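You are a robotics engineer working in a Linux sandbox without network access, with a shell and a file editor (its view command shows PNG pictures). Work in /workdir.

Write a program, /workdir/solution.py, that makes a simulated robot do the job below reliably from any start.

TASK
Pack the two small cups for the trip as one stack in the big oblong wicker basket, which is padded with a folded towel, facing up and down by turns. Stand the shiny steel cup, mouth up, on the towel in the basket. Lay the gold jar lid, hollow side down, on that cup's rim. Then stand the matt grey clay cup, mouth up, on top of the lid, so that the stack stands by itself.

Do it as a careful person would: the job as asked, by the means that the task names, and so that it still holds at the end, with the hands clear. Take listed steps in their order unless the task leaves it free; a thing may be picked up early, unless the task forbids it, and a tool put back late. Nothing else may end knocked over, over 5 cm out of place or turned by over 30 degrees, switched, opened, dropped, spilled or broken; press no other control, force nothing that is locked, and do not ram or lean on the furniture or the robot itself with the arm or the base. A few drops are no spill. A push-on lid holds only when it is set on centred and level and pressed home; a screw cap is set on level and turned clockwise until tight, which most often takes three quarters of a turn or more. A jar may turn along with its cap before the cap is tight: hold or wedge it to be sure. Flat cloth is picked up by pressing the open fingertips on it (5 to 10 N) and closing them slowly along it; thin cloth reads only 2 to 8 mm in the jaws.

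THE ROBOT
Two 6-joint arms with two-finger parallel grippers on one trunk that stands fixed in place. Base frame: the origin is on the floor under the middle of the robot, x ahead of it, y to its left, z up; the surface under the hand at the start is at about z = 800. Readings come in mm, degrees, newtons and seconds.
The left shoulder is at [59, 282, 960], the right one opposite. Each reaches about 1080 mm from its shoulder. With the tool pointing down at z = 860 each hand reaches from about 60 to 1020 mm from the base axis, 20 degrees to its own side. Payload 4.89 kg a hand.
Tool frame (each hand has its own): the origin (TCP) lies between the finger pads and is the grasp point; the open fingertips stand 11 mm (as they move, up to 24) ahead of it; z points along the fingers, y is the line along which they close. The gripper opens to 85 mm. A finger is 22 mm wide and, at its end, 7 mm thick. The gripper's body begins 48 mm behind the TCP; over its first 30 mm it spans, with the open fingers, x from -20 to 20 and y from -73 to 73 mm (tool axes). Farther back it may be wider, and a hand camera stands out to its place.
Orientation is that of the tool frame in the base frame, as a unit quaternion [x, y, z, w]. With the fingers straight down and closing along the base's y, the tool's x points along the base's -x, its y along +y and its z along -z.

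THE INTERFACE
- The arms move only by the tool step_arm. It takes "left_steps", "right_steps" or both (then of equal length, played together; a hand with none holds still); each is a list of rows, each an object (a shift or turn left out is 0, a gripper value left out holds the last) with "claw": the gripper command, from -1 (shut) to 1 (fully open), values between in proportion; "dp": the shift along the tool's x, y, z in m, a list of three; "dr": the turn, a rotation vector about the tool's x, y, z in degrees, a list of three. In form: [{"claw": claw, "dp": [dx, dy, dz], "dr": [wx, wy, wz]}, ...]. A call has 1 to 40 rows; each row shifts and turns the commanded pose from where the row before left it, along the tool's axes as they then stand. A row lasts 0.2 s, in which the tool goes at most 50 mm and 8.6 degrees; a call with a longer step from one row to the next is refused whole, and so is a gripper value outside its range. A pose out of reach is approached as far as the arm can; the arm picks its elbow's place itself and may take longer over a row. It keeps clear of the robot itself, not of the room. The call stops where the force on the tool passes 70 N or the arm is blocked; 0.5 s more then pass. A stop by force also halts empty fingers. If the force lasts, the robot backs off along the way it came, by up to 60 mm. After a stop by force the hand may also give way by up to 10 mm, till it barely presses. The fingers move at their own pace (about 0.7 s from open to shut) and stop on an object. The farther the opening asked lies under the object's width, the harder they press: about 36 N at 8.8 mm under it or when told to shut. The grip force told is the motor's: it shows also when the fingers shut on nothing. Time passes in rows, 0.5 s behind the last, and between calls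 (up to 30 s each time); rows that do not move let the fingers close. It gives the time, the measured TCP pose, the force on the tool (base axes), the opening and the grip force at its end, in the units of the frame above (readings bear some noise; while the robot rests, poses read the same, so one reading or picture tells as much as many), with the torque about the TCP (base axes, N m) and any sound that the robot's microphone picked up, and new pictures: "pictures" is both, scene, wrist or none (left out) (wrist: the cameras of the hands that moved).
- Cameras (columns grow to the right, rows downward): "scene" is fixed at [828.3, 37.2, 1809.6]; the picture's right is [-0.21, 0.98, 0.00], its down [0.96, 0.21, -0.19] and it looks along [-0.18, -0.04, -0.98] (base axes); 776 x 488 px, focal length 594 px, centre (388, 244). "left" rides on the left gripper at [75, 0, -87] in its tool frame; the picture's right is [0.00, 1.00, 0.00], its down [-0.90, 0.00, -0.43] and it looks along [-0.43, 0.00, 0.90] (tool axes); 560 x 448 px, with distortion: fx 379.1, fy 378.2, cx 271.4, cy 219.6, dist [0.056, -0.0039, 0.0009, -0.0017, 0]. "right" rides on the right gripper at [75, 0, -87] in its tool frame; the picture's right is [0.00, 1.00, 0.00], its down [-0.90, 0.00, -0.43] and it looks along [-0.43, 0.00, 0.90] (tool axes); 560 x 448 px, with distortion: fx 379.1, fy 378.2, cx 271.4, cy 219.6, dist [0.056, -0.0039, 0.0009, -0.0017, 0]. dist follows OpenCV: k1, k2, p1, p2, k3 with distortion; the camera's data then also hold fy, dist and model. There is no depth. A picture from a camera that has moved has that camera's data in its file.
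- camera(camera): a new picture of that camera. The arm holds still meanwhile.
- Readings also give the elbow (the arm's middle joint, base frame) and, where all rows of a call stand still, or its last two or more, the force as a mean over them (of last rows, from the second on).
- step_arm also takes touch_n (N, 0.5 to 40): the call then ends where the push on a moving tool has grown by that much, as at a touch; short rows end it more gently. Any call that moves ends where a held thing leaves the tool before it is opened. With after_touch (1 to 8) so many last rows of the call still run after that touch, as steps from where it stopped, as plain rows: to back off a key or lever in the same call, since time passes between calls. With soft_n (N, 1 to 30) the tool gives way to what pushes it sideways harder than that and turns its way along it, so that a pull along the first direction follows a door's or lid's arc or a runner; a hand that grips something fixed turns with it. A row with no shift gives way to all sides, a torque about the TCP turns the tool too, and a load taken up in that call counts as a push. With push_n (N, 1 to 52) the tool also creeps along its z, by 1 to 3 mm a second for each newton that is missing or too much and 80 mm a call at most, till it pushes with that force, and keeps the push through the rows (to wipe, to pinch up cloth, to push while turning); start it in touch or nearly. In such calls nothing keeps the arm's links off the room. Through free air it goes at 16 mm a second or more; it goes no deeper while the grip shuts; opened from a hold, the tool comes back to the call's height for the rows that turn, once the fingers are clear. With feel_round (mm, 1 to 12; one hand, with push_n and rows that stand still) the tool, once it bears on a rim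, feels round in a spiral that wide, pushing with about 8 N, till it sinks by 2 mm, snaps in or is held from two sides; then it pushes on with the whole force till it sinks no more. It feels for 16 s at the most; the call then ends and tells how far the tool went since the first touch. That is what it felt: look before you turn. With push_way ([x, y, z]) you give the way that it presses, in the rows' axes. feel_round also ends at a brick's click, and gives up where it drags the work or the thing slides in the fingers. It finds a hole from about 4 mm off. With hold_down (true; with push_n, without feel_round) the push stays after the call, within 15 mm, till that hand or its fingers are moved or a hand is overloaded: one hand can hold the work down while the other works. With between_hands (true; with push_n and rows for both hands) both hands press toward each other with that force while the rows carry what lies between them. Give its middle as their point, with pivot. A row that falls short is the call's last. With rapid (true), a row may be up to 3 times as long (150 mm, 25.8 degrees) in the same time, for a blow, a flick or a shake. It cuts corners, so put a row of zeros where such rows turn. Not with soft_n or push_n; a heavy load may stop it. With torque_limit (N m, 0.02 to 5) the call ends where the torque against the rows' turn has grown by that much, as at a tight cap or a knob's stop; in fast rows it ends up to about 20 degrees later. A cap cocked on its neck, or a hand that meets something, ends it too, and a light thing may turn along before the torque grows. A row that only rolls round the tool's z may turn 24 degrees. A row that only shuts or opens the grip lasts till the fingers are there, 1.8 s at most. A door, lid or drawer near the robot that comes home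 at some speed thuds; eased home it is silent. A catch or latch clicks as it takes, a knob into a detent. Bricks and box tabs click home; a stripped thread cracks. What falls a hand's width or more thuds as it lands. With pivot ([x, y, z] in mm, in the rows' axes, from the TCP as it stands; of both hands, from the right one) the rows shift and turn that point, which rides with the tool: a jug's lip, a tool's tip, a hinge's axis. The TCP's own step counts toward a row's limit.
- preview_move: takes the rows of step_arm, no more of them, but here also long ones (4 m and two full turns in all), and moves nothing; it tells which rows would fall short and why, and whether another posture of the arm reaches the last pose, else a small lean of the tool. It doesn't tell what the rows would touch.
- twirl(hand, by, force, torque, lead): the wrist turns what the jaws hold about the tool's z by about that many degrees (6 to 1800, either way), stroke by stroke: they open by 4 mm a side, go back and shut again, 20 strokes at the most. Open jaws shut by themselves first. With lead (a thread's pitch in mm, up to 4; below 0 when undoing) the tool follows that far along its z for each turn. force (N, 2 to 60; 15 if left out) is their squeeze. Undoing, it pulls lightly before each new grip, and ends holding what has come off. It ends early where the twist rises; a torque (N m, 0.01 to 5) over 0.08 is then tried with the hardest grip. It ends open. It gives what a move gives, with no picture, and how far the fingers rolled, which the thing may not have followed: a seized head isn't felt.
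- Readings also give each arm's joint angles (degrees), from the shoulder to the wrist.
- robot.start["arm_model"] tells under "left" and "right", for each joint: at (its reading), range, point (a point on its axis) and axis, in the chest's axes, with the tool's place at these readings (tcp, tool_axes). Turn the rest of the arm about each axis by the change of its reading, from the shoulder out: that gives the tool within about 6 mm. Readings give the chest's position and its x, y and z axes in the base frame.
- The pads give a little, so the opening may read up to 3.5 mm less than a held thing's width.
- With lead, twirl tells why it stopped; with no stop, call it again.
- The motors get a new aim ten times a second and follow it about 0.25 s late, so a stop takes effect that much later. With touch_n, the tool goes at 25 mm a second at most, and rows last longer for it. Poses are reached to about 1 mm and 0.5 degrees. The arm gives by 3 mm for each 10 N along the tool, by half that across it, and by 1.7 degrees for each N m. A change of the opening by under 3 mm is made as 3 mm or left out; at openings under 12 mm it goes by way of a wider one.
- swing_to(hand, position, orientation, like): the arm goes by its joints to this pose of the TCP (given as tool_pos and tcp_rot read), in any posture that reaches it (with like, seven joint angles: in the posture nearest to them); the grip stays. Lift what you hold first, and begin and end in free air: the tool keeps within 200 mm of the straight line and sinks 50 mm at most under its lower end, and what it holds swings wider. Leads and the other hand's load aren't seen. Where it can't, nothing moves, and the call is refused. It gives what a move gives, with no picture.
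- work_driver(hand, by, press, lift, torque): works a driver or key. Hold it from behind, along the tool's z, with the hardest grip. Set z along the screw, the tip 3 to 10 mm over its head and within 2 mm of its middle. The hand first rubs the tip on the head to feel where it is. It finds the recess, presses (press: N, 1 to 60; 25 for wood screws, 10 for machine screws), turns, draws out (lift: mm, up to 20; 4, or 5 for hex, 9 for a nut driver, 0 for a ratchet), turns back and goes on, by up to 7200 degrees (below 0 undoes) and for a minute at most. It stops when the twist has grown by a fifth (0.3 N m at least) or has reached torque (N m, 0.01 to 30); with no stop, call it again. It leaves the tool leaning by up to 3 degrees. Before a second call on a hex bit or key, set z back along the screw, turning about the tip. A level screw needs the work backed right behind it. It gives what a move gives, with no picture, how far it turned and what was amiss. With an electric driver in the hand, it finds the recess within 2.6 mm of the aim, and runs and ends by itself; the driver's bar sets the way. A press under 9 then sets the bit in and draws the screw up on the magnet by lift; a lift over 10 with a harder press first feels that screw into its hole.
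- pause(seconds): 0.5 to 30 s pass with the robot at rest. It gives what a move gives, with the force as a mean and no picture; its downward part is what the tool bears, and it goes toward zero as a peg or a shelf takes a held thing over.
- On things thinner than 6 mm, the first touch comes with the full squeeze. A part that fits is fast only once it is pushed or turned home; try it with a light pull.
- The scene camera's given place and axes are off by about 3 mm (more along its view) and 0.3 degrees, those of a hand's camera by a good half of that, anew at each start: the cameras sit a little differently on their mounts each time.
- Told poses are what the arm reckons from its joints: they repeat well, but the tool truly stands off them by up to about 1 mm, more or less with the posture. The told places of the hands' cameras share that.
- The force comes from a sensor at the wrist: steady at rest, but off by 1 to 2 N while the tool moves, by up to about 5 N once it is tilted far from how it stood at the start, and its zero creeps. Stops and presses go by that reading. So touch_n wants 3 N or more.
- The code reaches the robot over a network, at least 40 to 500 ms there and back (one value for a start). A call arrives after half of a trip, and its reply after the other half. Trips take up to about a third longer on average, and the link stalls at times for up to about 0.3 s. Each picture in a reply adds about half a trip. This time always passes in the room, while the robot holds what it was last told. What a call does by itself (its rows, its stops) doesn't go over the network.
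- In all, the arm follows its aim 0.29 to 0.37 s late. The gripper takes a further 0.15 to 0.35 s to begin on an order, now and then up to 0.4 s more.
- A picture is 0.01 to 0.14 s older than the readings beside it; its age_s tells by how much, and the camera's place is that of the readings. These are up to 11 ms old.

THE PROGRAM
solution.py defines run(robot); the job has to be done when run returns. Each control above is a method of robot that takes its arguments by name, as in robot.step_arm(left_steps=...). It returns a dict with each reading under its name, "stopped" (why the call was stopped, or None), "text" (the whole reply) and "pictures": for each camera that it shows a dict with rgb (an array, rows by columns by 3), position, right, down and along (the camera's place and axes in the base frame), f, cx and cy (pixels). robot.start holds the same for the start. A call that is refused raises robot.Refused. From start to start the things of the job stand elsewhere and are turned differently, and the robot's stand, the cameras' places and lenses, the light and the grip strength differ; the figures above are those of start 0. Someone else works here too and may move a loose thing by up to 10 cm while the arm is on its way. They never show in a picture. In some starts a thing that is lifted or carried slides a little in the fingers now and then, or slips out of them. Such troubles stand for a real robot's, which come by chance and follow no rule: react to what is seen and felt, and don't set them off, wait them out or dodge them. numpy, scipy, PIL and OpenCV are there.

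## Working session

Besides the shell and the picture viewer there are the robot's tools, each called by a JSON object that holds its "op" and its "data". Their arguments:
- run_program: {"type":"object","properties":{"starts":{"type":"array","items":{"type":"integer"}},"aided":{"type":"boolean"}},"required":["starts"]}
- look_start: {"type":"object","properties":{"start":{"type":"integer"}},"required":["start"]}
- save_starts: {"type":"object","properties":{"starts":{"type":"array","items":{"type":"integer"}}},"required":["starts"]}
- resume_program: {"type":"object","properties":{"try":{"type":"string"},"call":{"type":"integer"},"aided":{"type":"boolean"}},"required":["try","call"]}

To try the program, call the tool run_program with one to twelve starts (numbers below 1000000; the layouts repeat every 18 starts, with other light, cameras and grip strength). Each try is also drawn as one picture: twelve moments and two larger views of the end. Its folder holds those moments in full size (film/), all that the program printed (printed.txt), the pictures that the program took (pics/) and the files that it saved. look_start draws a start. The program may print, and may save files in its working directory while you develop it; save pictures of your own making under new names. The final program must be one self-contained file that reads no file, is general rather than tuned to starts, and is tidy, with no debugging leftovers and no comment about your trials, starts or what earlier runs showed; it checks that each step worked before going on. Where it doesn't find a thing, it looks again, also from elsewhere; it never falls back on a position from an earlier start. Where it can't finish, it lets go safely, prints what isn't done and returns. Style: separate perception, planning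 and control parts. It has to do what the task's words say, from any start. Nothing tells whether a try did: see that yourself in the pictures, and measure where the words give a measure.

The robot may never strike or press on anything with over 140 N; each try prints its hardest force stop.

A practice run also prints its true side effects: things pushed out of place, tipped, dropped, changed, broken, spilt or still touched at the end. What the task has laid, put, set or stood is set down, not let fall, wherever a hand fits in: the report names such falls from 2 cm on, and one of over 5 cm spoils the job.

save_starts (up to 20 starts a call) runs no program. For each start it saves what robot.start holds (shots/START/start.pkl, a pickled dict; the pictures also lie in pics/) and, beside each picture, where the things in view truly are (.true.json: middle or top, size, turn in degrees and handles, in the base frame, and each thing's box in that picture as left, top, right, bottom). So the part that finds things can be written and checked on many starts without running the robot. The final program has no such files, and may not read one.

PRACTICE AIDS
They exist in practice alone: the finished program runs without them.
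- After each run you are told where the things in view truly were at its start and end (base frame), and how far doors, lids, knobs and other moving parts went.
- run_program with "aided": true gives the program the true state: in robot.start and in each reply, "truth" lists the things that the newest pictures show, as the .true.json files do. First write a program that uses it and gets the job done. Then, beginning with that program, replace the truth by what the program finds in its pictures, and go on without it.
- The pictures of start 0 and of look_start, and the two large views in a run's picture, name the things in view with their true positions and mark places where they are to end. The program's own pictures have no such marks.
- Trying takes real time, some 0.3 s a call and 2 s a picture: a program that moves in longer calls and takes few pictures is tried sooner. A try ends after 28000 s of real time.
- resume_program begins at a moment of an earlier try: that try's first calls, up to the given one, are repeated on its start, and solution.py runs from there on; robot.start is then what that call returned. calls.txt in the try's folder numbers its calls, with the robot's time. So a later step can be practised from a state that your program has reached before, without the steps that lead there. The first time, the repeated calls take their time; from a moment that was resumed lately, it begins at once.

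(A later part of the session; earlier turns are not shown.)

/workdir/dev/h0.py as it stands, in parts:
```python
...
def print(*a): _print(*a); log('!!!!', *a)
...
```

```bash
cd /workdir; cat dev/p0_head.py dev/p4_job.py
```

```text
"""Stack a steel cup, a jar lid and a clay cup on the towel in the wicker basket.

Perception fits the outlines of the things to the hand cameras' pictures. Planning picks a hand and its
stances, with a stop on a free spot of the table where one hand cannot do the whole way. Control moves the
hands, and the job checks each step and takes it up again after a setback.

Lengths are in mm and angles in degrees, in the robot's base frame.
"""
from contextlib import suppress
from dataclasses import dataclass, replace
from itertools import combinations, product

import cv2
import numpy as np
from scipy.spatial import cKDTree
from scipy.spatial.transform import Rotation

UP = np.array([0.0, 0.0, 1.0])
HANDS = ("left", "right")


@dataclass(frozen=True)
class Kind:
    """A round thing of the job."""
    name: str
    height: float
    wall: tuple         # its radii at even steps from foot to top
    edges: tuple        # radii of the circles that show on its top
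    overlap: float      # how far the fingertips reach down past its top
    rests: tuple = ()   # tilts at which it can lie on its side

    @property
    def radius(self):
        return self.wall[-1]


STEEL = Kind("steel cup", 60.0, (30.4, 31.6, 32.8, 34.0), (31.7, 33.8), 27.0, (87,))
LID = Kind("gold lid", 14.0, (30.5, 30.5), (23.4, 25.1, 29.3, 29.3), 9.0)
CLAY = Kind("clay cup", 55.0, (21.5, 32.0, 33.0, 34.0), (29.8, 33.9), 22.0, (87, 68))
LAYERS = (STEEL, LID, CLAY)

TABLE_Z = 800.0
TABLE_AREA = (700, 0), (450, 650)       # middle and half size of the area that is searched
TOWEL_RISE = 25.0                       # the towel's top over the table
BASKET_HALF = np.array([180.0, 125.0])  # half length and half width at the rim
BASKET_HEIGHT = 130.0
BASKET_FLOOR = 7.0
TOWEL_HALF = 80.0
OPEN = 85.0                             # the gripper's widest opening


class Setback(Exception):
    """A step did not work out; the job goes on from a fresh look."""


class Stuck(Exception):
    """The job cannot be finished."""


def unit(v):
    return np.asarray(v, float) / np.linalg.norm(v, axis=-1, keepdims=True)


def level_way(degrees):
    return np.array([np.cos(np.radians(degrees)), np.sin(np.radians(degrees)), 0.0 * degrees])


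def bearing(way):
    return float(np.degrees(np.arctan2(way[1], way[0])))


def wrapped(degrees):
    return (degrees + 180) % 360 - 180


def at_height(point, z):
    return np.array([point[0], point[1], z], float)


def apart(a, b):
    """Distance between two points as seen from above."""
    return float(np.hypot(a[0] - b[0], a[1] - b[1]))


def tip_lead(opening):
    """How far the fingertips stand ahead of the TCP."""
    return float(np.interp(opening, [0, 40, 60, 72, 85], [24, 22, 19, 15.6, 11]))


@dataclass
class Thing:
    """Where a round thing is: the middle of its top, and its axis from foot to top."""
    kind: Kind
    top: np.ndarray
    axis: np.ndarray
    score: float = 1.0

    @property
    def foot(self):
        return self.top - self.kind.height * self.axis

    @property
    def middle(self):
        return self.top - self.kind.height / 2 * self.axis

    @property
    def tilt(self):
        return float(np.degrees(np.arccos(np.clip(self.axis[2], -1, 1))))

    @property
    def lowest(self):
        return float(self.rings()[:, 2].min())

    @property
    def lying(self):
        return self.kind is not LID and self.tilt > 50

    @property
    def tipped(self):
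        return self.kind is LID and self.tilt > 7

    def moved(self, turn, shift):
        return replace(self, top=turn.apply(self.top) + shift, axis=turn.apply(self.axis))

    def rings(self):
        """Points on its wall."""
        middles = np.linspace(self.foot, self.top, len(self.kind.wall))
        return np.vstack([circles(middle[None], self.axis[None], [radius], 36)[0][0]
                          for middle, radius in zip(middles, self.kind.wall)])


def standing(kind, foot):
    return Thing(kind, foot + kind.height * UP, UP)


def on_its_side(kind, place, heading, tilt=87.0):
    """A cup that lies on a place with its mouth toward the heading."""
    axis = np.sin(np.radians(tilt)) * level_way(heading) + np.cos(np.radians(tilt)) * UP
    return Thing(kind, place + (kind.radius - 2.5) * UP + kind.height / 2 * axis, axis)


def across(axis):
    """Two unit vectors at right angles to the axis and to each other."""
    a = unit(np.cross(np.where(np.abs(axis[..., 1:2]) < 0.9, [0.0, 1.0, 0.0], [1.0, 0.0, 0.0]), axis))
    return a, np.cross(axis, a)


def circles(tops, axes, radii, count):
    """Points and tangents on circles of these radii, for many poses at once."""
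    a, b = (v[:, None] for v in across(axes))
    turn = np.linspace(0, 2 * np.pi, count, endpoint=False)[:, None]
    spokes, tangents = np.cos(turn) * a + np.sin(turn) * b, np.cos(turn) * b - np.sin(turn) * a
    return (np.concatenate([tops[:, None] + radius * spokes for radius in radii], 1),
            np.concatenate([tangents] * len(radii), 1))


@dataclass
class Basket:
    centre: np.ndarray
    yaw: float
    towel: np.ndarray   # middle of the towel's top

    def local(self, points):
        d = np.asarray(points, float)[..., :2] - self.centre[:2]
        return np.stack([d @ level_way(self.yaw)[:2], d @ level_way(self.yaw + 90)[:2]], -1)

    def outside(self, points):
        """How far points lie outside the rim, seen from above; negative within it."""
        over = np.abs(self.local(points)) - BASKET_HALF
        return np.linalg.norm(np.maximum(over, 0), axis=-1) + np.minimum(over.max(-1), 0)

    def off_towel(self, points):
        """How far points lie outside the towel's edge; negative on it."""
        return np.abs(self.local(points) - self.local(self.towel)).max(-1) - TOWEL_HALF

    def floor(self, points):
        """The height of the towel, the basket's floor or the table at these points."""
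        bare = TABLE_Z + BASKET_FLOOR * (self.outside(points) < -20)
        return np.where(self.off_towel(points) < 0, self.towel[2], bare)

    def walls(self):
        """Points on the rim and on the walls, which slope inward toward the floor."""
        side = np.linspace(-1, 1, 40)
        outline = np.vstack([np.c_[side, np.full(40, s)] for s in (-1, 1)]
                            + [np.c_[np.full(40, s), side] for s in (-1, 1)])
        axes = np.array([level_way(self.yaw), level_way(self.yaw + 90)])
        rings = [(BASKET_HEIGHT, 0.0), (BASKET_HEIGHT, 14.0)]
        rings += [(z, 7 + 0.17 * (BASKET_HEIGHT - z)) for z in np.arange(10, BASKET_HEIGHT, 10)]
        return np.vstack([at_height(self.centre, TABLE_Z + z) + (outline * (BASKET_HALF - inset)) @ axes
                          for z, inset in rings])


# ========================================================================= the job

class Job:
    """Builds the stack step by step, and after a setback goes on from a fresh look."""

    ROUNDS = 40
    SURVEY = ((600, 330), (860, 330), (860, 90), (600, 90))
    SIDE_LOOKS = ((70, 15), (0, 15), (-70, 15))

    def __init__(self, robot):
        self.robot = robot
        self.hands = {side: Hand(robot, side) for side in HANDS}
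        self.scene = None
        self.last_seen = {}
        self.avoid = []         # stances at which the fingers met something
        self.doubt = False      # whether the stack has to be looked at again

    def run(self):
        """Gives None when the stack stands, else what is not done."""
        trouble = None
        for _ in range(self.ROUNDS):
            try:
                if self.advance():
                    return None
            except Setback as setback:
                trouble = setback
                print(f"Setback: {setback}")
            except Stuck as stuck:
                trouble = stuck
                break
        self.let_go()
        left = LAYERS[len(self.scene.stack) if self.scene else 0:] or LAYERS
        return f"{trouble}; not in place: {', '.join(kind.name for kind in left)}"

    def advance(self):
        """Do the next step. Gives whether the job is done."""
        for hand in self.hands.values():
            self.free(hand)
        if self.scene is None:
            self.survey()
        if self.doubt:
            self.check_stack()
        scene = self.scene
        if len(scene.stack) == len(LAYERS):
            for hand in self.hands.values():
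                hand.park()
            return True
        kind = LAYERS[len(scene.stack)]
        thing = scene.loose.pop(kind, None) or self.seek(kind)
        self.last_seen[kind] = thing.middle
        plan = plan_step([hand.reach for hand in self.hands.values()], scene, thing, self.avoid)
        DEBUG.append(('PLAN', thing, plan))
        if plan is None and not self.avoid:
            raise Stuck(f"no hand can get at the {kind.name}")
        if plan is None:
            self.avoid = []
            raise Setback(f"the {kind.name} is hard to get at")
        hand = self.use(plan.side)
        self.pick(hand, thing, plan.take)
        if plan.stacks:
            self.stack_up(hand, plan.put)
        else:
            self.put_down(hand, plan.target, plan.put)
        return False

    def use(self, side):
        for other in self.hands.values():
            if other.side != side:
                other.park()
        return self.hands[side]

    def nearest(self, point):
        """The hand that has most reach to spare at a point."""
        return self.use(min(self.hands.values(), key=lambda hand: apart(hand.reach.base, point)).side)

    # ---- looking

    def look_over_table(self):
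        views = []
        for side in reversed(HANDS):
            hand, own = self.use(side), []
            for x, y in self.SURVEY:
                hand.travel(np.array([x, y * hand.outward, 1130.0]), tool_turn(0, -10))
                own.append(hand.look())
            hand.eye.calibrate(own)
            views += own
        return views

    def survey(self):
        views = self.look_over_table()
        basket = find_basket(views)
        if basket is None:
            basket = find_basket(views + [View(self.robot.camera(camera="scene")["pictures"]["scene"])])
        if basket is None:
            raise Setback("the basket is not in sight")
        self.scene = Scene(basket, Ground(views))
        for kind in LAYERS:
            thing = find_upright(kind, views, self.scene.feet(*TABLE_AREA))
            if thing:
                self.scene.loose[kind] = thing

    def seek(self, kind):
        """Look for a thing where it was last, then from all sides, then all over the table."""
        scene, views = self.scene, []
        if kind in self.last_seen:
            point = at_height(self.last_seen[kind], TABLE_Z + 40)
            hand, feet = self.nearest(point), scene.feet(point, 200)
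            views = [hand.look_at(point)]
            thing = kind is LID and apart(point, scene.stack[0].top) < 150 and find_lid_on(scene.stack[0], views[0])
            thing = thing or find_upright(kind, views, feet)
            if thing:
                return thing
            views += [hand.look_at(point, *angles) for angles in self.SIDE_LOOKS]
            thing = find_upright(kind, views, feet) or find_lying(kind, views, feet)
            if thing:
                return thing
        views, feet = self.look_over_table(), scene.feet(*TABLE_AREA)
        thing = find_upright(kind, views, feet) or find_lying(kind, views, feet)
        if thing is None:
            raise Stuck(f"the {kind.name} is not to be found")
        return thing

    def check_stack(self):
        """Keep the layers that still stand as they should."""
        stack, basket = self.scene.stack, self.scene.basket
        point = stack[-1].top if stack else basket.towel
        view = self.nearest(point).look_at(point)
        while stack:
            seen = track(replace(stack[-1], axis=UP), view, (12, 12, 3), 8)
            if seen and seen.tilt < 7:
                stack[-1] = seen
                break
            fallen = stack.pop()
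            self.last_seen[fallen.kind] = fallen.middle
        if not stack and not shows_towel(view, basket):
            self.survey()
        self.doubt = False

    # ---- handling

    def pick(self, hand, thing, stance):
        """Close in on a thing, looking again at each stage, and grip it."""
        name, point, along = thing.kind.name, stance.point, stance.turn.apply(UP)
        hand.travel(stance.backed(HOVER), stance.turn)
        hand.go(stance.backed(HOVER), pace=20)
        for distance, shift in ((HOVER, 10), (40.0, 5), (0.0, 4)):
            goal = point - distance * along
            if distance < HOVER and hand.move(goal, pace=5, touch=4) and np.linalg.norm(hand.point - goal) > 3:
                self.avoid.append(stance)
                hand.move(point - HOVER * along, pace=15)
                raise Setback(f"the fingers met something on their way to the {name}")
            view = hand.look()
            seen = track(thing, view, (shift, shift, 3), 8 if thing.tipped else 2 * thing.lying)
            if seen is None or (distance == HOVER and not thing.lying and is_other_cup(seen, view)):
                hand.move(point - HOVER * along, pace=15)
                raise Setback(f"the {name} is no longer where it was seen")
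            point, thing = point + seen.middle - thing.middle, seen
        if np.linalg.norm(point - hand.point) > 1.5:
            hand.move(point, pace=3, touch=4)
        hand.grip(thing)
        self.avoid = []

    def bring(self, hand, stance):
        """Lift the load and carry it to above a stance."""
        held = hand.held
        clear = RIM_CLEAR_Z + 30 if held.lying else self.scene.clear_height(hand.point, stance.point)
        hand.go(hand.point + (30 if held.lying else 12) * UP, pace=6)
        if held.lying:
            inward = plan_draw_in(hand.reach, self.scene, hand.held, hand.point, hand.turn, stance.point)
            if inward is not None:
                hand.move(inward, pace=5, touch=4)
        hand.travel(stance.point, stance.turn, clear + hand.point[2] - min(hand.held.lowest, hand.tips_z))

    def lower(self, hand, aim, tolerance):
        """Lower the load until it is felt to stand as aim(view) asks, let go and back off."""
        name, touched, blocked = hand.load.kind.name, False, 0
        for _ in range(9):
            view = hand.look_at_load()
            held, fix = hand.held, placing_turn(hand.held)
            target = aim(view if not touched else None)
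            gap = min(held.lowest, hand.tips_z) - target.lowest
            miss = apart(held.middle, target.middle)
            if touched and abs(gap) < 4 and miss < 2 * tolerance:
                hand.release()
                hand.go(hand.point - HOVER * hand.turn.apply(UP), pace=15)
                return
            blocked += touched and gap >= 4
            if gap < -8 or blocked > 2:
                break
            over = at_height(target.middle, held.middle[2] - gap) + fix.apply(hand.point - held.middle)
            if gap > 35 or fix.magnitude() > 0 and not touched and held.tilt > 5:
                touched = bool(hand.move(hand.reach.within(over + 25 * UP, fix * hand.turn, 3), fix * hand.turn, 10, 4))
                continue
            if miss > tolerance / 3:
                if gap < 8:
                    hand.go(hand.point + (8 - gap) * UP, pace=4)
                hand.go(at_height(over, hand.point[2]), pace=4)
            touched = bool(hand.move(at_height(hand.point, over[2] - 10), pace=1.5, touch=3))
        raise Setback(f"the {name} did not come to stand where it should")

    def put_down(self, hand, target, stance):
        """Put the load on the table."""
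        self.bring(hand, stance)
        self.last_seen[target.kind] = target.middle
        self.lower(hand, lambda view: target, 10.0)
        seen = track(target, hand.look(), (10, 10, 3), 12 * target.lying)
        if seen:
            self.scene.loose[target.kind] = seen

    def stack_up(self, hand, stance):
        """Put the load on the towel or on the stack, and see that it stays."""
        scene, kind = self.scene, hand.load.kind

        def aim(view):
            if kind is LID and (hand.held.tipped or hand.tips_z < hand.held.lowest + 0.5):
                raise Setback("the lid has shifted too far in the fingers")
            if view and scene.stack and hand.held.lowest > scene.stack[-1].top[2] + 15:
                base = track(scene.stack[-1], view, (6, 6, 2))
                if base is None:
                    raise Setback(f"the {scene.stack[-1].kind.name} is no longer in its place")
                if base.score > 0.78:   # the load may hide too much of it for a good fit
                    scene.stack[-1] = replace(scene.stack[-1], top=at_height(base.top, scene.stack[-1].top[2]))
            elif view and kind is STEEL and hand.held.lowest > RIM_CLEAR_Z - 30 and not shows_towel(view, scene.basket):
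                raise Setback("the towel is no longer in its place")
            return scene.next_layer(stance.heading)

        self.doubt = True
        self.bring(hand, stance)
        self.lower(hand, aim, 0.8 if kind is LID else 2.0)
        target, view = scene.next_layer(stance.heading), hand.look()
        self.last_seen[kind] = target.middle
        seen = find_lid_on(scene.stack[0], view) if kind is LID else track(target, view, (8, 8, 4), 8)
        DEBUG.append(('PUT', target, seen, scene.stack[-1:]))
        if seen and seen.tipped:
            scene.loose[kind] = seen
            scene.lid_offset = min(scene.lid_offset + 1.5, 13.0)
            raise Setback("the lid tipped into the cup's mouth")
        if seen is None or seen.tilt > 7:
            raise Setback(f"the {kind.name} did not stay as it was put")
        scene.stack.append(seen)
        self.doubt = kind is CLAY

    def free(self, hand):
        """After a setback, put aside what the hand still holds, and open it."""
        if hand.holds:
            held = hand.held
            self.last_seen[held.kind] = held.middle
            pitch = pitch_of(placing_turn(held) * hand.turn)
            for spot in self.scene.spots(held):
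                stance = plan_stance(hand.reach, self.scene.room(spot), spot, pitch)
                if stance:
                    return self.put_down(hand, spot, stance)
            raise Stuck(f"there is no place to put the {held.kind.name} down")
        if hand.load:
            self.last_seen[hand.load.kind] = hand.held.middle
            hand.release()
            self.robot.pause(seconds=2)

    def let_go(self):
        """Set down what is held right where it is, and clear the hands away."""
        for hand in self.hands.values():
            with suppress(Setback):
                if hand.holds:
                    hand.move(hand.point - (hand.held.lowest - TABLE_Z + 10) * UP, pace=3, touch=4)
            hand.release()
            with suppress(Setback):
                hand.park()


def run(robot):
    undone = Job(robot).run()
    print(f"Not done: {undone}" if undone else "The stack stands in the basket.")
```

```bash
cd /workdir; cat dev/p2_plan.py
```

```text
# ======================================================================== planning

RIM_CLEAR_Z = TABLE_Z + BASKET_HEIGHT + 22  # a load's lowest point on ways over the basket
TABLE_CLEAR_Z = TABLE_Z + 80                # and on ways over the table
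EMPTY_Z = 990.0                             # the TCP's least height on an empty hand's ways
HOVER = 70.0                                # how far from a thing the hand begins its approach

# The lid is a little narrower than the steel cup's mouth and sinks in when centred.
# Laid this far to one side, it rests level on the rim.
LID_OFFSET = 9.4


def tool_turn(heading, pitch, roll=0.0):
    """Fingers down and closing across the heading; they lean along it by the pitch, sideways by the roll."""
    return Rotation.from_euler("yxz", [180 - pitch, roll, heading], degrees=True)


def pitch_of(turn):
    return float(np.degrees(np.arcsin(np.clip(-turn.apply([1.0, 0.0, 0.0])[2], -1, 1))))


def grip_point(thing, heading, pitch):
    """The TCP's place for a grip on a thing."""
    kind, lean = thing.kind, np.radians(pitch)
    lead = tip_lead(2 * kind.radius)
    if thing.lying:
        return thing.top - 20 * thing.axis + 6 * UP
    if pitch < -30:
        return thing.top - 20 * UP
    if thing.tipped:
        return thing.middle + (lead - 2) * UP
    if kind is LID:     # its edge has to meet the middle of the leaning fingertips
        tips = thing.top - (kind.overlap - 0.1 * pitch) * UP
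        return tips + lead * (np.cos(lean) * UP - np.sin(lean) * level_way(heading))
    return thing.top + (lead / np.cos(lean) - kind.overlap) * UP


class Reach:
    """Which poses an arm can take, and where its parts then are."""

    def __init__(self, start, hand):
        self.side = hand
        model = start["arm_model"][hand]
        joints, axes = np.array(model["point"]), np.array(model["axis"])
        normal = axes[1]

        def in_plane(v):
            return np.linalg.norm(v - (v @ normal) * normal)

        self.base = np.array(start["chest position"]) + joints[0] @ np.array(start["chest axes"])
        self.offset = float((joints[5] - joints[0]) @ normal)
        self.span = in_plane(joints[3] - joints[1]) + in_plane(joints[4] - joints[3])
        self.wrist = abs(float((joints[6] - joints[5]) @ axes[5]))
        self.tool = abs(float((np.array(model["tcp"]) - joints[5]) @ axes[6]))

    def heading(self, point):
        """The heading of the arm's plane when its last joint is over the point."""
        d = np.asarray(point)[:2] - self.base[:2]
        return float(np.degrees(np.arctan2(d[1], d[0])
                                - np.arcsin(np.clip(self.offset / np.linalg.norm(d), -1, 1))))

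    def wrist_points(self, point, turn):
        along = turn.apply(UP)
        last = point - self.tool * along
        normal = level_way(self.heading(last) + 90)
        middle = last - self.wrist * unit(np.cross(along, normal))
        return np.array([last, middle, middle - self.offset * normal])

    def spare(self, point, turn):
        """By how much the arm could still stretch in this pose."""
        return self.span - float(np.linalg.norm(self.wrist_points(point, turn)[2] - self.base))

    def within(self, point, turn, spare=15.0):
        """The point, drawn level toward the shoulder as far as needed to be reached."""
        point = np.array(point, float)
        for _ in range(12):
            lack = spare - self.spare(point, turn)
            if lack <= 0:
                break
            point -= (lack + 0.5) * level_way(self.heading(point))
        return point


def hand_spheres(opening):
    """The hand's outline as spheres (x, y, z, radius) in the tool frame."""
    half, lead = opening / 2, tip_lead(opening)
    spheres = [(x, s * (half + 4), z, 5) for s in (-1, 1) for x in (-6, 6)
               for z in (lead - 5, lead - 18, lead - 30)]
    spheres += [(0, s * (half + 12), z, 19) for s in (-1, 1) for z in (lead - 48, lead - 66, lead - 84)]
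    spheres += [(0, 0, z, 42) for z in (-90, -120, -160, -200)]
    spheres += [(75, 0, -98, 22), (-42, 0, -95, 25)]
    return np.array(spheres, float)


class Room:
    """What the hand has to keep clear of."""

    def __init__(self, basket, ground, things):
        self.ground = ground
        self.tree = cKDTree(np.vstack([basket.walls()] + [thing.rings() for thing in things]))

    def check(self, reach, point, turn):
        """The hand's gap to what is known, and how deep it dips where unknown things may stand."""
        spheres = hand_spheres(OPEN)
        centres = np.vstack([point + turn.apply(spheres[:, :3]), reach.wrist_points(point, turn)])
        radii = np.r_[spheres[:, 3], 60, 60, 60]
        gaps = self.tree.query(centres)[0] - radii
        heights = centres[:, 2] - radii - TABLE_Z
        over_things = self.ground.free_radius(centres) < np.minimum(radii, 25) / 2
        dip = (np.clip(1 - heights / np.where(radii > 19, 120, 60), 0, 1) * over_things).sum()
        return float(min(gaps.min(), heights[radii > 19].min() - 10)), float(dip)


class Scene:
    """What is known of the basket, the table and the three things."""

    def __init__(self, basket, ground):
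        self.basket, self.ground = basket, ground
        self.loose = {}
        self.stack = []
        self.lid_offset = LID_OFFSET

    def room(self, thing):
        others = [*self.loose.values(), *self.stack]
        return Room(self.basket, self.ground, [other for other in others if apart(other.top, thing.top) > 30])

    def feet(self, centre, half):
        """The places in an area where a thing may have come to rest."""
        places = grid(centre[:2], half, 3, TABLE_Z)
        places[..., 2] = self.basket.floor(places)
        on_stack = [grid(layer.top[:2], 24, 3, layer.top[2]) for layer in self.stack[1:]]
        return np.vstack([part.reshape(-1, 3) for part in [places] + on_stack])

    def next_layer(self, heading=0.0):
        """Where the next thing belongs, for a hand with this heading."""
        kind = LAYERS[len(self.stack)]
        if kind is STEEL:
            return standing(kind, self.basket.towel)
        if kind is LID:     # along the jaws, where its place in the hand is surest
            return standing(kind, self.stack[0].top + self.lid_offset * level_way(heading + 90))
        cup, lid = self.stack   # the clay cup's weight belongs on the lid's well borne side
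        offset = apart(lid.top, cup.top)
        lean = max(0.0, 6 - offset / 2) if offset > 4 else 0.0
        return standing(kind, lid.top + lean * level_way(bearing(lid.top - cup.top)))

    def spots(self, thing, count=6):
        """Free places on the table to put a thing down, the best first."""
        places = self.ground.places[::5, ::5].reshape(-1, 3)
        free = self.ground.free_radius(places)
        for other in self.loose.values():
            free = np.minimum(free, np.linalg.norm((places - other.middle)[:, :2], axis=1) - 50)
        merit = np.minimum(free, 75) - 0.05 * np.linalg.norm(places - thing.top, axis=1) + 100
        usable = (free > thing.kind.radius + 4) & (self.basket.outside(places) > 60)
        return [standing(thing.kind, places[i]) for i in peaks(places, merit * usable, count, 40)]

    def clear_height(self, start, end):
        """How high a load's lowest point has to be on a way."""
        way = np.linspace(start, end, 20)
        return RIM_CLEAR_Z if self.basket.outside(way).min() < 70 else TABLE_CLEAR_Z


@dataclass
class Stance:
    """A pose of the hand at a thing, and how poor a choice it is."""
    point: np.ndarray
    heading: float
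    pitch: float
    roll: float = 0.0
    cost: float = 0.0

    @property
    def turn(self):
        return tool_turn(self.heading, self.pitch, self.roll)

    def closes_like(self, other, degrees):
        jaws = [0.0, 1.0, 0.0]
        return abs(self.turn.apply(jaws) @ other.turn.apply(jaws)) > np.cos(np.radians(degrees))

    def backed(self, distance):
        return self.point - distance * self.turn.apply(UP)


@dataclass
class Carry:
    """One hand's way to take a thing and put it down as the target."""
    side: str
    take: Stance
    put: Stance
    target: Thing
    stacks: bool = False

    @property
    def cost(self):
        return self.take.cost + self.put.cost


def cheapest(choices):
    return min(filter(None, choices), key=lambda choice: choice.cost, default=None)


def rated(reach, room, stance, rise):
    """The stance with its cost, or None if the hand cannot get to it."""
    turn, swing = stance.turn, abs(wrapped(stance.heading - reach.heading(stance.point)))
    poses = [stance.point + 12 * UP, stance.backed(rise / 2), stance.backed(rise)]
    spare = min(reach.spare(point, turn) for point in poses)
    if spare < 8 or swing > 160:
        return None
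    gaps, dips = zip(*(room.check(reach, point, turn) for point in [stance.point] + poses[1:]))
    if min(gaps) < 3:
        return None
    return replace(stance, cost=abs(stance.pitch) + abs(stance.roll) + 0.08 * swing + 1.5 * max(0, 22 - min(gaps))
                   + 0.6 * max(0, 30 - spare) + 2 * dips[0])


def plan_stance(reach, room, thing, pitch, avoid=(), end=1):
    """The best stance for gripping or setting down a thing at this pitch, or None.

    At a lying cup the camera is over the mouth if `end` is 1, over the foot if it is -1.
    """
    if thing.lying:
        angles = [(bearing(-end * thing.axis), roll) for roll in (-26, -17, -8, 0, 8, 17, 26)]
    elif thing.tipped:  # the jaws have to close along the line that it tipped about
        angles = [(bearing(thing.axis), 0), (bearing(-thing.axis), 0)]
    else:
        angles = [(reach.heading(thing.top) + swing, 0) for swing in range(-90, 91, 10)]
    stances = [Stance(grip_point(thing, heading, pitch), heading, pitch, roll) for heading, roll in angles]
    rise = max(HOVER, RIM_CLEAR_Z - thing.lowest) if thing.lowest > TABLE_Z + 20 else HOVER
    return cheapest(rated(reach, room, stance, rise) for stance in stances
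                    if not any(stance.closes_like(other, 6 if thing.lying else 25) for other in avoid))


def plan_carry(reach, scene, thing, target, max_pitch, avoid=()):
    """The best way for one hand to bring a thing to the target, or None.

    The hand keeps its pitch, unless it turns a lying cup upright about the jaws' line.
    """
    rooms, best = (scene.room(thing), scene.room(target)), None
    righting = thing.tilt if thing.lying and not target.lying else 0.0
    for pitch, end in product(range(0, max_pitch + 1, 5), (1, -1) if target.lying else (1,)):
        if best and not righting and 2 * pitch > best.cost:
            break
        take = plan_stance(reach, rooms[0], thing, pitch, avoid, end)
        put = take and plan_stance(reach, rooms[1], target, pitch - righting, (), end)
        if put and righting:    # a third of the turn at the pick keeps camera and wrist well off the table
            put.cost += abs(pitch - righting / 3)
        best = cheapest([best, put and Carry(reach.side, take, put, target)])
    return best


def plan_step(reaches, scene, thing, avoid):
    """Carry a thing onto the stack if one hand can; else to a free spot from where it gets on better."""
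    def to(target, start=thing, max_pitch=20, avoid=avoid):
        return cheapest(plan_carry(reach, scene, start, target, max_pitch, avoid) for reach in reaches)

    layer = scene.next_layer()
    direct = not (thing.lying or thing.tipped) and to(layer)
    if direct:
        return replace(direct, stacks=True)
    spots = scene.spots(thing)
    for spot in spots:
        relay = to(spot, max_pitch=10 if thing.tipped else 30 if thing.kind is LID else 45)
        if relay and to(layer, spot, avoid=()):
            return relay
    for spot, heading in product(spots if thing.lying else (), (180, 130, -130, 90, -90)):
        laid = on_its_side(thing.kind, spot.foot, heading)
        relay = to(laid, max_pitch=35)
        if relay and to(spot, laid, 45, ()):
            return relay
    return None


def plan_draw_in(reach, scene, held, point, turn, goal):
    """Where a low way toward the goal ends, for a cup that may have rolled to the table's edge; or None."""
    room, shift = scene.room(held), min(90.0, apart(goal, point)) * level_way(bearing(goal - point))
    gaps = [min(room.check(reach, point + part, turn)[0], room.tree.query(held.rings() + part)[0].min())
            for part in (shift / 2, shift)]
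    return point + shift if min(gaps) > 15 else None


def plan_look(reach, point, swing=0.0, pitch=-10.0):
    """A pose from which the hand's camera has the point well in sight."""
    turn = tool_turn(reach.heading(point) + swing, pitch)
    place = point - turn.apply([-105.0, 0.0, 190.0])
    return reach.within(at_height(place, max(place[2], EMPTY_Z + 10)), turn), turn


def placing_turn(held):
    """The small turn that sets a held thing upright."""
    if held.tilt < 3 or held.tipped or held.lying:
        return Rotation.identity()
    return Rotation.from_rotvec(held.tilt * unit(np.cross(held.axis, UP)), degrees=True)
```

```bash
cd /workdir; cat dev/p3_ctrl.py dev/p1_z_ground.py dev/s_resume.py dev/lab.py dev/lg.sh dev/mk.sh dev/final.sh
```

```text
# ======================================================================== control

class Hand:
    """One arm, moved to poses in the base frame."""

    def __init__(self, robot, side):
        self.robot, self.side = robot, side
        self.outward = 1 if side == "left" else -1
        self.reach, self.eye = Reach(robot.start, side), Eye(robot.start, side)
        self.reading = robot.start
        self.point, self.turn = self.measured()     # the commanded pose, from which rows count
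        self.asked = OPEN
        self.load = None                            # the held thing, in the tool frame

    def measured(self):
        return (np.array(self.reading[f"{self.side}_tool_pos"], float),
                Rotation.from_quat(self.reading[f"{self.side}_tcp_rot"]))

    @property
    def opening(self):
        return float(self.reading[f"{self.side}_gripper_width"])

    @property
    def holds(self):
        return self.load is not None and self.opening > self.asked + 1.5

    @property
    def held(self):
        return self.load.moved(self.turn, self.point)

    @property
    def tips_z(self):
        """The height of the fingertips' lowest corner."""
        corners = [(x, y * (self.opening / 2 + 4), tip_lead(self.opening)) for x in (-8, 8) for y in (-1, 1)]
        return float(self.point[2] + self.turn.apply(corners)[:, 2].min())

    def play(self, rows, **options):
        try:
            self.reading = self.robot.step_arm(**{f"{self.side}_steps": rows}, **options)
        except self.robot.Refused as refusal:
            return f"refused: {refusal}"
        return self.reading["stopped"]

    def swing(self, point, turn):
        """How far the hand is turned from its arm's plane."""
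        return wrapped(bearing(turn.apply([0.0, 1.0, 0.0])) - 90 - self.reach.heading(point))

    def rows_to(self, point, turn, pace):
        """Rows along a line that is straight where the arm reaches, turning the way round that the wrist allows."""
        way = point - self.point
        yaw = (self.swing(point, turn) + self.reach.heading(point)
               - self.swing(self.point, self.turn) - self.reach.heading(self.point))
        lean = ((Rotation.from_euler("z", yaw, degrees=True) * self.turn).inv() * turn).as_rotvec(degrees=True)
        count = int(np.ceil(max(1, np.linalg.norm(way) / pace, np.hypot(yaw, np.linalg.norm(lean)) / min(6, pace / 5))))
        rows, here, facing = [], self.point, self.turn
        for share in np.linspace(0, 1, count + 1)[1:]:
            turned = (Rotation.from_euler("z", share * yaw, degrees=True) * self.turn
                      * Rotation.from_rotvec(share * lean, degrees=True))
            there = self.reach.within(self.point + share * way, turned, 2)
            rows.append({"dp": (facing.inv().apply(there - here) / 1000).tolist(),
                         "dr": (facing.inv() * turned).as_rotvec(degrees=True).tolist()})
            here, facing = there, turned
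        return rows

    def move(self, point, turn=None, pace=40.0, touch=None):
        """Go to a pose, `pace` mm a row. Gives why it stopped early, or None."""
        turn = self.turn if turn is None else turn
        rows, stopped = self.rows_to(point, turn, pace), None
        for i in range(0, len(rows), 40):
            stopped = stopped or self.play(rows[i:i + 40], **({"touch_n": touch} if touch else {}))
        reached, turned = self.measured()
        off = max(np.linalg.norm(reached - point), 2 * np.degrees((turned.inv() * turn).magnitude()))
        self.point, self.turn = (reached, turned) if stopped or off > 2.5 else (np.array(point, float), turn)
        if self.load and not self.holds:
            raise Setback(f"the {self.load.kind.name} slipped from the {self.side} hand")
        return stopped or ("fell short" if off > 10 else None)

    def go(self, point, turn=None, pace=40.0, touch=None):
        stopped = self.move(point, turn, pace, touch)
        if stopped:
            raise Setback(f"the {self.side} hand did not get there: {stopped}")

    def rise(self, height, pace=25.0):
        if self.point[2] < height - 1:
            self.go(self.reach.within(at_height(self.point, height), self.turn), pace=pace)

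    def travel(self, point, turn, height=EMPTY_Z):
        """Rise to a height and cross over to above the point, with the pitch that reaches farther."""
        self.rise(height)
        goal, change = at_height(point, max(height, point[2])), pitch_of(turn) - pitch_of(self.turn)
        lean = Rotation.from_euler("y", -change, degrees=True)
        poses = [(goal, turn)]
        if abs(change) > 30:
            poses.insert(0, (self.point, self.turn * lean) if change > 0 else (goal, turn * lean.inv()))
        for place, way_round in poses:
            self.go(self.reach.within(place, way_round), way_round, 25 if self.load else 40)

    def park(self):
        place = np.array([480.0, 400.0 * self.outward, 1130.0])
        if np.linalg.norm(self.point - place) > 20:
            self.travel(place, tool_turn(0, 0))

    def set_opening(self, opening):
        self.asked = opening
        self.play([{"claw": 2 * opening / OPEN - 1}])
        self.play([{}])

    def grip(self, thing):
        width = 2 * thing.kind.radius
        self.set_opening(width - 8)
        self.carry(thing)
        if not self.holds or self.opening > width + 4:
            self.release()
            raise Setback(f"the grip on the {thing.kind.name} failed")

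    def carry(self, thing):
        back = self.turn.inv()
        self.load = thing.moved(back, -back.apply(self.point))

    def release(self):
        self.load = None
        self.set_opening(OPEN)

    def look(self):
        return self.eye.view(self.robot.camera(camera=self.side)["pictures"][self.side], self.opening, self.point)

    def look_at(self, point, swing=0.0, pitch=-10.0):
        self.travel(*plan_look(self.reach, point, swing, pitch))
        return self.look()

    def look_at_load(self):
        """See how the held thing sits now. Gives the picture with that thing blanked out."""
        view = self.look()
        seen = track_held(self.held, view)
        if seen:
            self.carry(seen)
        view.hide(self.held.rings())
        return view


class Ground:
    """Where the table is free: there, pictures from different places show the same at its height."""

    STEP = 2

    def __init__(self, views):
        self.places = grid(*TABLE_AREA, self.STEP, TABLE_Z)
        layers = []
        for view in views:
            colours, seen = view.sample(self.places)
            colours = np.dstack([40 * np.log(colours[..., 0] + 15), colours[..., 1:]])
            detail = cv2.GaussianBlur(colours, (0, 0), 1.3) - cv2.GaussianBlur(colours, (0, 0), 3.5)
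            layers.append((detail, cv2.erode(seen.astype(np.uint8), np.ones((9, 9))) > 0))
        mismatch = np.full(self.places.shape[:2], np.inf, np.float32)
        for (a, seen_a), (b, seen_b) in combinations(layers, 2):
            both = seen_a & seen_b
            differ = cv2.GaussianBlur(np.linalg.norm(a - b, axis=-1) * both, (0, 0), 3)
            cover = cv2.GaussianBlur(both.astype(np.float32), (0, 0), 3).clip(0.1)
            mismatch[both] = np.minimum(mismatch, differ / cover)[both]
        self.room = self.STEP * cv2.distanceTransform((mismatch < 0.85).astype(np.uint8), cv2.DIST_L2, 5)

    def free_radius(self, points):
        cells = np.round((np.asarray(points)[..., :2] - self.places[0, 0, :2]) / self.STEP).astype(int)
        return self.room[tuple(np.moveaxis(np.clip(cells, 0, np.array(self.room.shape) - 1), -1, 0))]


_Job = Job
def Job(spy):
    now = spy.start
    spy.start = pickle.load(open(f'/workdir/shots/{START}/start.pkl', 'rb'))
    job = _Job(spy)
    for h in job.hands.values():
        h.reading = now; h.point, h.turn = h.measured(); h.release()
    return job
def prepare(spy, job):
    job.last_seen[KIND] = np.array(LAST)
import pickle, glob, sys, time, os
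from PIL import Image, ImageDraw
for part in sorted(glob.glob('/workdir/dev/p[0-2]_*.py')): exec(compile(open(part).read(), part, 'exec'))
DEBUG = []
np.set_printoptions(linewidth=200, suppress=True)
NAME = {STEEL: 'dosing cup', LID: 'lid', CLAY: 'unfired clay cup'}
EYES = {}
def eye(f, c, cal=True):
    run = os.path.dirname(f); key = (run, c)
    if key not in EYES:
        n = int(run.split('_start')[-1]); e = EYES[key] = Eye(pickle.load(open('/workdir/shots/0/start.pkl', 'rb')), c)
        cache = f'{run}/eye_{c}.npy'
        if os.path.exists(cache): e.error = np.load(cache)
        elif cal:
            fs = sorted(glob.glob(f'{run}/*{c}_survey.pkl'))[:4]
            if fs: e.calibrate([load(g) for g in fs]); np.save(cache, e.error)
    return EYES[key]
def load(f, cal=True):
    d = pickle.load(open(f, 'rb')); c = d['cam']
    if c != 'scene':
        d['opening'] = d['read'][c + '_gripper_width']; v = eye(f, c, cal).view(d['pic'], d['opening'])
    else: v = View(d['pic'])
    v.rgb = d['pic']['rgb']; v.d = d; v.f = f
    return v
def true(v, k):
    t = v.d['truth'].get(NAME[k])
    if t is None or NAME[k] not in v.d['seen']: return None
    return Thing(k, np.array(t['centre']) + k.height / 2 * UP, UP, t['tilt'])
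def tile(ims, out, cols, labels=None):
    H = max(i.shape[0] for i in ims); W = max(i.shape[1] for i in ims)
    o = Image.new('RGB', (W * min(cols, len(ims)), H * ((len(ims) + cols - 1) // cols)))
    for n, i in enumerate(ims):
        im = Image.fromarray(np.ascontiguousarray(i).astype(np.uint8))
        if labels: ImageDraw.Draw(im).text((2, 2), labels[n], fill=(255, 255, 0))
        o.paste(im, (n % cols * W, n // cols * H))
    o.save(out)
def short(f): return f.split('/')[-2].split('_start')[-1] + '/' + f.split('/')[-1][:-4]
import json
def loadpng(f, eyes=None):
    j = json.load(open(f[:-4] + '.json')); j['rgb'] = np.array(Image.open(f).convert('RGB')); c = f.split('_')[-1][:-4]
    e = eyes[c] if eyes else Eye(pickle.load(open('/workdir/shots/0/start.pkl', 'rb')), c)
    v = e.view(j, 85.0); v.rgb = j['rgb']; v.f = f; return v
#!/bin/bash
# short log: lg.sh run kindprefix
python3 - "$@" <<'P'
import sys,re
for l in open(f'/workdir/runs/{sys.argv[1]}/log.txt'):
    l=l.rstrip()
    if 'LOOK' in l:
        m=re.search(r"\('%s[a-z]*', (\[.*?\]), (\d+)\)"%sys.argv[2],l); l=' '.join(l.split()[:3])+(' '+m.group(1).replace('.0','')+' t'+m.group(2) if m else '')
    elif re.match(r'\s+\d',l) and 'stopped' not in l and len(sys.argv)<4: continue
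    print(re.sub(r'\s+',' ',l)[:170])
P
#!/bin/bash
cd /workdir; cat dev/p[0-4]_*.py dev/spy.py dev/h0.py "$@" > solution.py; python3 -m py_compile solution.py
#!/bin/bash
cd /workdir; cat dev/p[0-4]_*.py | grep -v "DEBUG.append" > solution.py; python3 -m py_compile solution.py
```

```bash
cd /workdir; ls runs | tail -20; d=$(ls -d runs/*start41*); echo $d; ls $d $d/film; cat $d/printed.txt; cat $d/calls.txt | cut -c1-220 | head -90
```

```text
023_start6
024_start14
024_start8
025_start8
026_start28
026_start29
027_start30
027_start31
027_start32
027_start33
027_start34
027_start35
028_start36
028_start37
028_start38
028_start39
028_start40
028_start41
028_start42
028_start43
runs/028_start41
runs/028_start41:
calls.txt
film
film.png
pics
printed.txt
solution.py

runs/028_start41/film:
00_0s.png
01_13s.png
02_41s.png
03_54s.png
04_66s.png
05_85s.png
06_100s.png
07_132s.png
08_151s.png
09_171s.png
10_217s.png
11_256s.png
Setback: the steel cup is no longer where it was seen
Setback: the steel cup slipped from the right hand
Setback: the steel cup is no longer where it was seen
Not done: the steel cup is not to be found; not in place: steel cup, gold lid, clay cup
1 2.5 s step_arm
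2 4.2 s step_arm
3 4.6 s camera
4 7.2 s step_arm
5 7.6 s camera
6 10.3 s step_arm
7 10.8 s camera
8 12.9 s step_arm
9 13.3 s camera
10 16.8 s step_arm
11 18.7 s step_arm
12 19.1 s camera
13 21.6 s step_arm
14 22.1 s camera
15 24.7 s step_arm
16 25.1 s camera
17 27.3 s step_arm
18 27.7 s camera
19 41.0 s step_arm
20 43.9 s step_arm
21 45.8 s step_arm
22 46.2 s camera
23 47.8 s step_arm
24 49.5 s step_arm
25 53.9 s step_arm
26 57.3 s step_arm
27 57.8 s camera
28 60.8 s step_arm
29 62.6 s step_arm
30 63.1 s camera
31 65.8 s step_arm
32 66.3 s camera
33 69.5 s step_arm
34 69.9 s camera
35 72.5 s step_arm
36 73.8 s step_arm
37 75.3 s step_arm
38 77.2 s step_arm
39 78.7 s step_arm
40 80.0 s step_arm
41 82.9 s pause
42 84.7 s step_arm
43 86.7 s step_arm
44 87.1 s camera
45 91.2 s step_arm
46 91.6 s camera
47 95.3 s step_arm
48 95.7 s camera
49 99.5 s step_arm
50 100.0 s camera
51 118.1 s step_arm
52 118.5 s camera
53 121.0 s step_arm
54 121.5 s camera
55 124.0 s step_arm
56 124.4 s camera
57 126.5 s step_arm
58 126.9 s camera
59 130.3 s step_arm
60 132.2 s step_arm
61 132.6 s camera
62 135.2 s step_arm
63 135.6 s camera
64 138.2 s step_arm
65 138.6 s camera
66 140.7 s step_arm
67 141.2 s camera
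68 147.2 s step_arm
69 150.9 s step_arm
70 152.8 s step_arm
71 153.2 s camera
72 154.8 s step_arm
73 156.5 s step_arm
74 158.2 s step_arm
75 158.6 s camera
76 162.7 s step_arm
77 163.2 s camera
78 166.9 s step_arm
79 167.3 s camera
80 171.0 s step_arm
81 171.4 s camera
82 192.4 s step_arm
83 192.8 s camera
84 195.3 s step_arm
85 195.7 s camera
86 198.2 s step_arm
87 198.7 s camera
88 200.8 s step_arm
89 201.2 s camera
90 204.6 s step_arm
```

View /workdir/runs/028_start41/film.png

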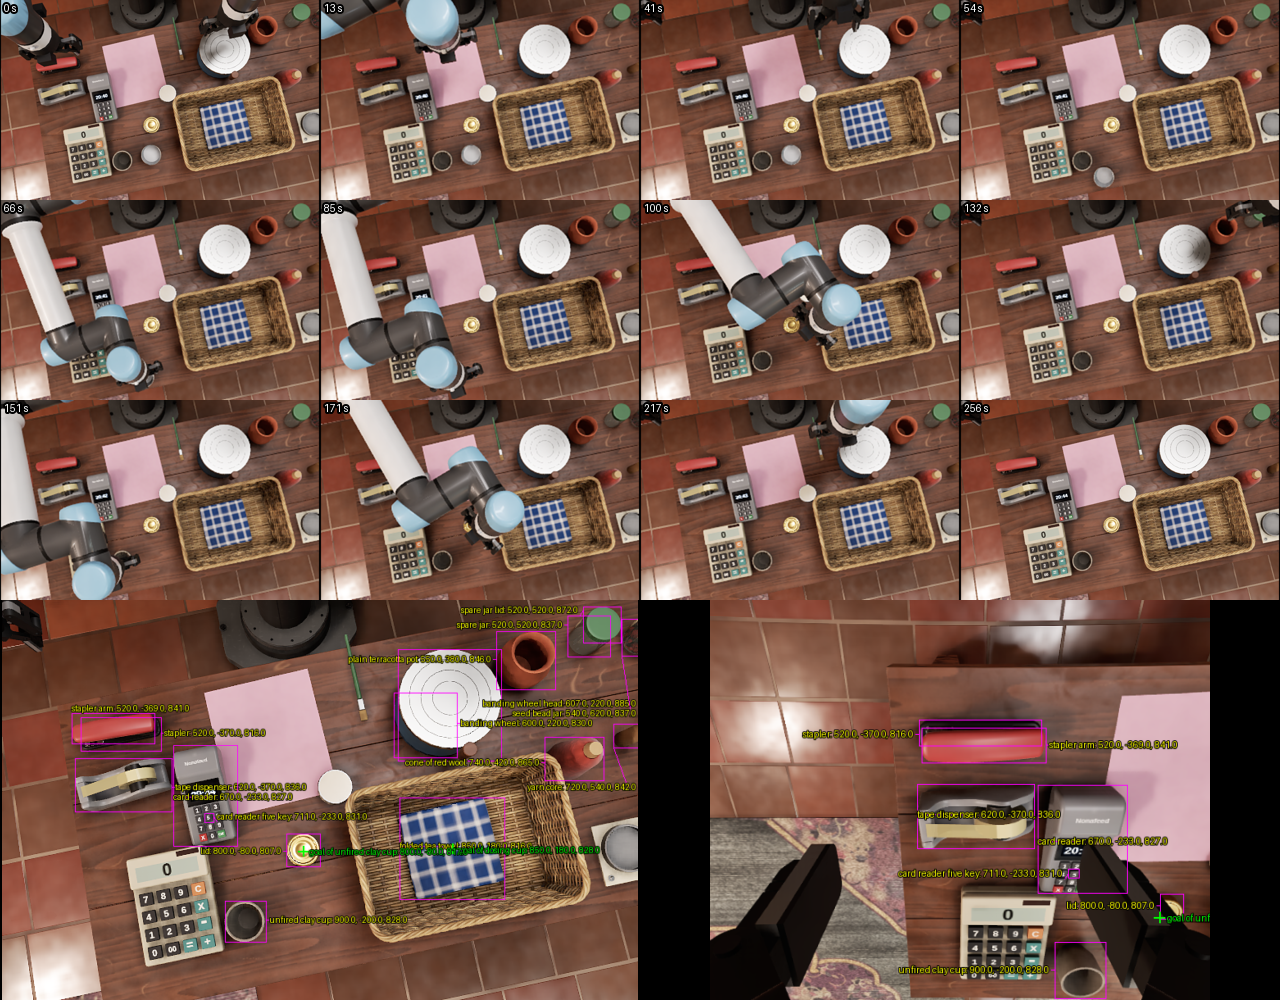

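```bash
cd /workdir; mkdir -p dev/v1; cp dev/p[0-4]_*.py dev/v1/; cat > /tmp/edit.py <<'E'
exec(open('/workdir/dev/ed.py').read())
P2, P4 = '/workdir/dev/p2_plan.py', '/workdir/dev/p4_job.py'
print(open('/workdir/dev/ed.py').read())
E
python3 /tmp/edit.py; ls runs/028_start41/pics | head -50 | tr '\n' ' '; cat dev/h0.py; cat dev/s_lay.py; cat dev/s_laydata.py | cut -c1-200
```

```text
def sub(f,a,b):
    f='/workdir/dev/'+f; s=open(f).read(); assert s.count(a)==1,(f,a,s.count(a)); open(f,'w').write(s.replace(a,b))

000_left.json 000_left.png 000_right.json 000_right.png 000_scene.json 000_scene.png 003_right.json 003_right.png 006_right.json 006_right.png 008_right.json 008_right.png 011_right.json 011_right.png 015_left.json 015_left.png 017_left.json 017_left.png 020_left.json 020_left.png 022_left.json 022_left.png 027_left.json 027_left.png 034_right.json 034_right.png 038_right.json 038_right.png 041_right.json 041_right.png 043_right.json 043_right.png 056_right.json 056_right.png 059_right.json 059_right.png 061_right.json 061_right.png 064_right.json 064_right.png 067_right.json 067_right.png 069_right.json 069_right.png 071_right.json 071_right.png 074_right.json 074_right.png 078_left.json 078_left.png class Dbg(list):
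    def append(s, x):
        def f(o):
            if isinstance(o, Thing): return f'<{o.kind.name[:5]} {np.round(o.top, 1)} t{o.tilt:.0f}@{bearing(o.axis):.0f} s{o.score:.2f}>'
            if isinstance(o, Carry): return f'{o.side} take h{o.take.heading:.0f} p{o.take.pitch:.0f} r{o.take.roll} c{o.take.cost:.0f} put h{o.put.heading:.0f} p{o.put.pitch:.0f} c{o.put.cost:.0f} {f(o.target)} {o.stacks}'
            if isinstance(o, (list, tuple)): return ' '.join(f(i) for i in o)
            if isinstance(o, View): return ''
            return f'{o:.2f}' if isinstance(o, float) else str(o)
        if not isinstance(x[-1], View): log('     D', f(x))
DEBUG = Dbg(); _print = print
def print(*a): _print(*a); log('!!!!', *a)
_run = run
def prepare(spy, job): pass
def run(robot):
    spy = Spy(robot); job = Job(spy); undone = None
    try: prepare(spy, job); undone = job.run(); print(undone or 'done')
    except Exception as e:
        import traceback; log(traceback.format_exc()); print('CRASH', repr(e), traceback.extract_tb(e.__traceback__)[-1].lineno)
    log('EYE', [h.eye.error for h in job.hands.values()])
    for h in job.hands.values(): np.save(f'eye_{h.side}.npy', h.eye.error)
    spy.tag = 'end'; spy.camera('scene')
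def lay(spy, job, kind, rng):
    """practice scenario: take a cup and let it topple somewhere"""
    for _ in range(4):
        try: return lay_once(spy, job, kind, rng)
        except Setback as s:
            print('lay setback', s)
            for h in job.hands.values(): job.free(h)
def lay_once(spy, job, kind, rng):
    thing = job.scene.loose.pop(kind, None) or job.seek(kind)
    job.last_seen[kind] = thing.middle
    opts = [(st.cost, h.side, st) for h in job.hands.values() for p in (0, 10, 20, 30) for st in [plan_stance(h.reach, job.scene.room(thing), thing, p)] if st]
    _, side, st = min(opts, key=lambda o: o[0]); hand = job.use(side)
    job.pick(hand, thing, st)
    hand.go(hand.point + 12 * UP, pace=6); hand.rise(1000)
    g = job.scene.ground; pl = g.places[::5, ::5].reshape(-1, 3); fr = g.free_radius(pl)
    for o in job.scene.loose.values(): fr = np.minimum(fr, np.linalg.norm((pl - o.middle)[:, :2], axis=1) - 50)
    for o in LAID: fr = np.minimum(fr, np.linalg.norm((pl - o)[:, :2], axis=1) - 60)
    near = np.linalg.norm((pl - job.scene.basket.towel - [0, -320, 0])[:, :2], axis=1) < 330
    pl = pl[(fr > 24) & near & (pl[:, 0] > job.scene.basket.towel[0] - 220) & (pl[:, 0] < job.scene.basket.towel[0] + 80) & (job.scene.basket.outside(pl) > 60)]
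    room = job.scene.room(thing); want = rng.uniform(-180, 180); want_x = job.scene.basket.towel[0] + rng.uniform(-220, 80)
    for i in range(60000):
        p = pl[rng.integers(len(pl))]; head = hand.reach.heading(p) + rng.uniform(-150, 150); pitch = st.pitch + (rng.choice([-60, 55]) if kind is CLAY else -78)
        turn = tool_turn(head, pitch); th = hand.load.moved(turn, np.zeros(3))
        if abs(wrapped(bearing(th.axis) - want)) > 20 + i / 30 or abs(p[0] - want_x) > 30 + i / 20: continue
        pt = at_height(p - th.middle, TABLE_Z + 5 - th.lowest)
        if hand.reach.spare(pt, turn) > 15 and hand.reach.spare(at_height(pt, 1000), turn) > 10:
            gap, dip = room.check(hand.reach, pt, turn)
            if gap > 15 and dip < 0.6 and abs(wrapped(head - hand.reach.heading(p))) < (100 if pitch < 0 else 150): break
    hand.travel(pt, turn, 1000); hand.go(pt + 20 * UP, pace=12, touch=6); hand.move(pt, pace=4, touch=4)
    log('LAY', kind.name, np.round(p), 'mouth', round(bearing(hand.held.axis)), 'tilt', round(hand.held.tilt), 'pitch', pitch)
    hand.release(); spy.pause(seconds=1); hand.move(hand.point - 70 * hand.turn.apply(UP), pace=15); spy.pause(seconds=2)
    job.last_seen[kind] = p + rng.normal(size=3) * [35, 35, 0]
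    return p
LAID = []

def drop(spy, job, kind, rng):
    """practice scenario: lift a thing at its place, lean it and open the fingers"""
    for _ in range(4):
        try:
            thing = job.scene.loose.pop(kind, None) or job.seek(kind)
            job.last_seen[kind] = thing.middle
            opts = [(st.cost, h.side, st) for h in job.hands.values() for p in (0, 10, 20, 30) for st in [plan_stance(h.reach, job.scene.room(thing), thing, p)] if st]
            _, side, st = min(opts, key=lambda o: o[0]); hand = job.use(side)
            job.pick(hand, thing, st); hand.go(hand.point + 12 * UP, pace=6); hand.rise(hand.point[2] + 70)
            a = rng.uniform(-75, 75) + hand.reach.heading(hand.point)
            turn = Rotation.from_rotvec(-rng.uniform(44, 52) * level_way(a + 90), degrees=True) * hand.turn
            hand.go(hand.reach.within(hand.point + rng.normal(size=3) * [15, 15, 0], turn), turn, pace=15)
            hand.release(); spy.pause(seconds=2); log('DROP', kind.name, a)
            return
        except Setback as s:
            print('drop setback', s)
            for h in job.hands.values(): job.free(h)
def prepare(spy, job):
    rng = np.random.default_rng(int(spy.start['pictures']['scene']['rgb'].sum()))
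    job.survey()
    for kind in (STEEL, CLAY):
        LAID.append(lay(spy, job, kind, rng))
        point = at_height(job.last_seen[kind], TABLE_Z + 40); hand = job.nearest(point); spy.tag = 'ly' + kind.name[:4]
        for a in ((0, -10),) + job.SIDE_LOOKS: hand.look_at(point, *a)
        spy.tag = None
    job.ROUNDS = 0
```

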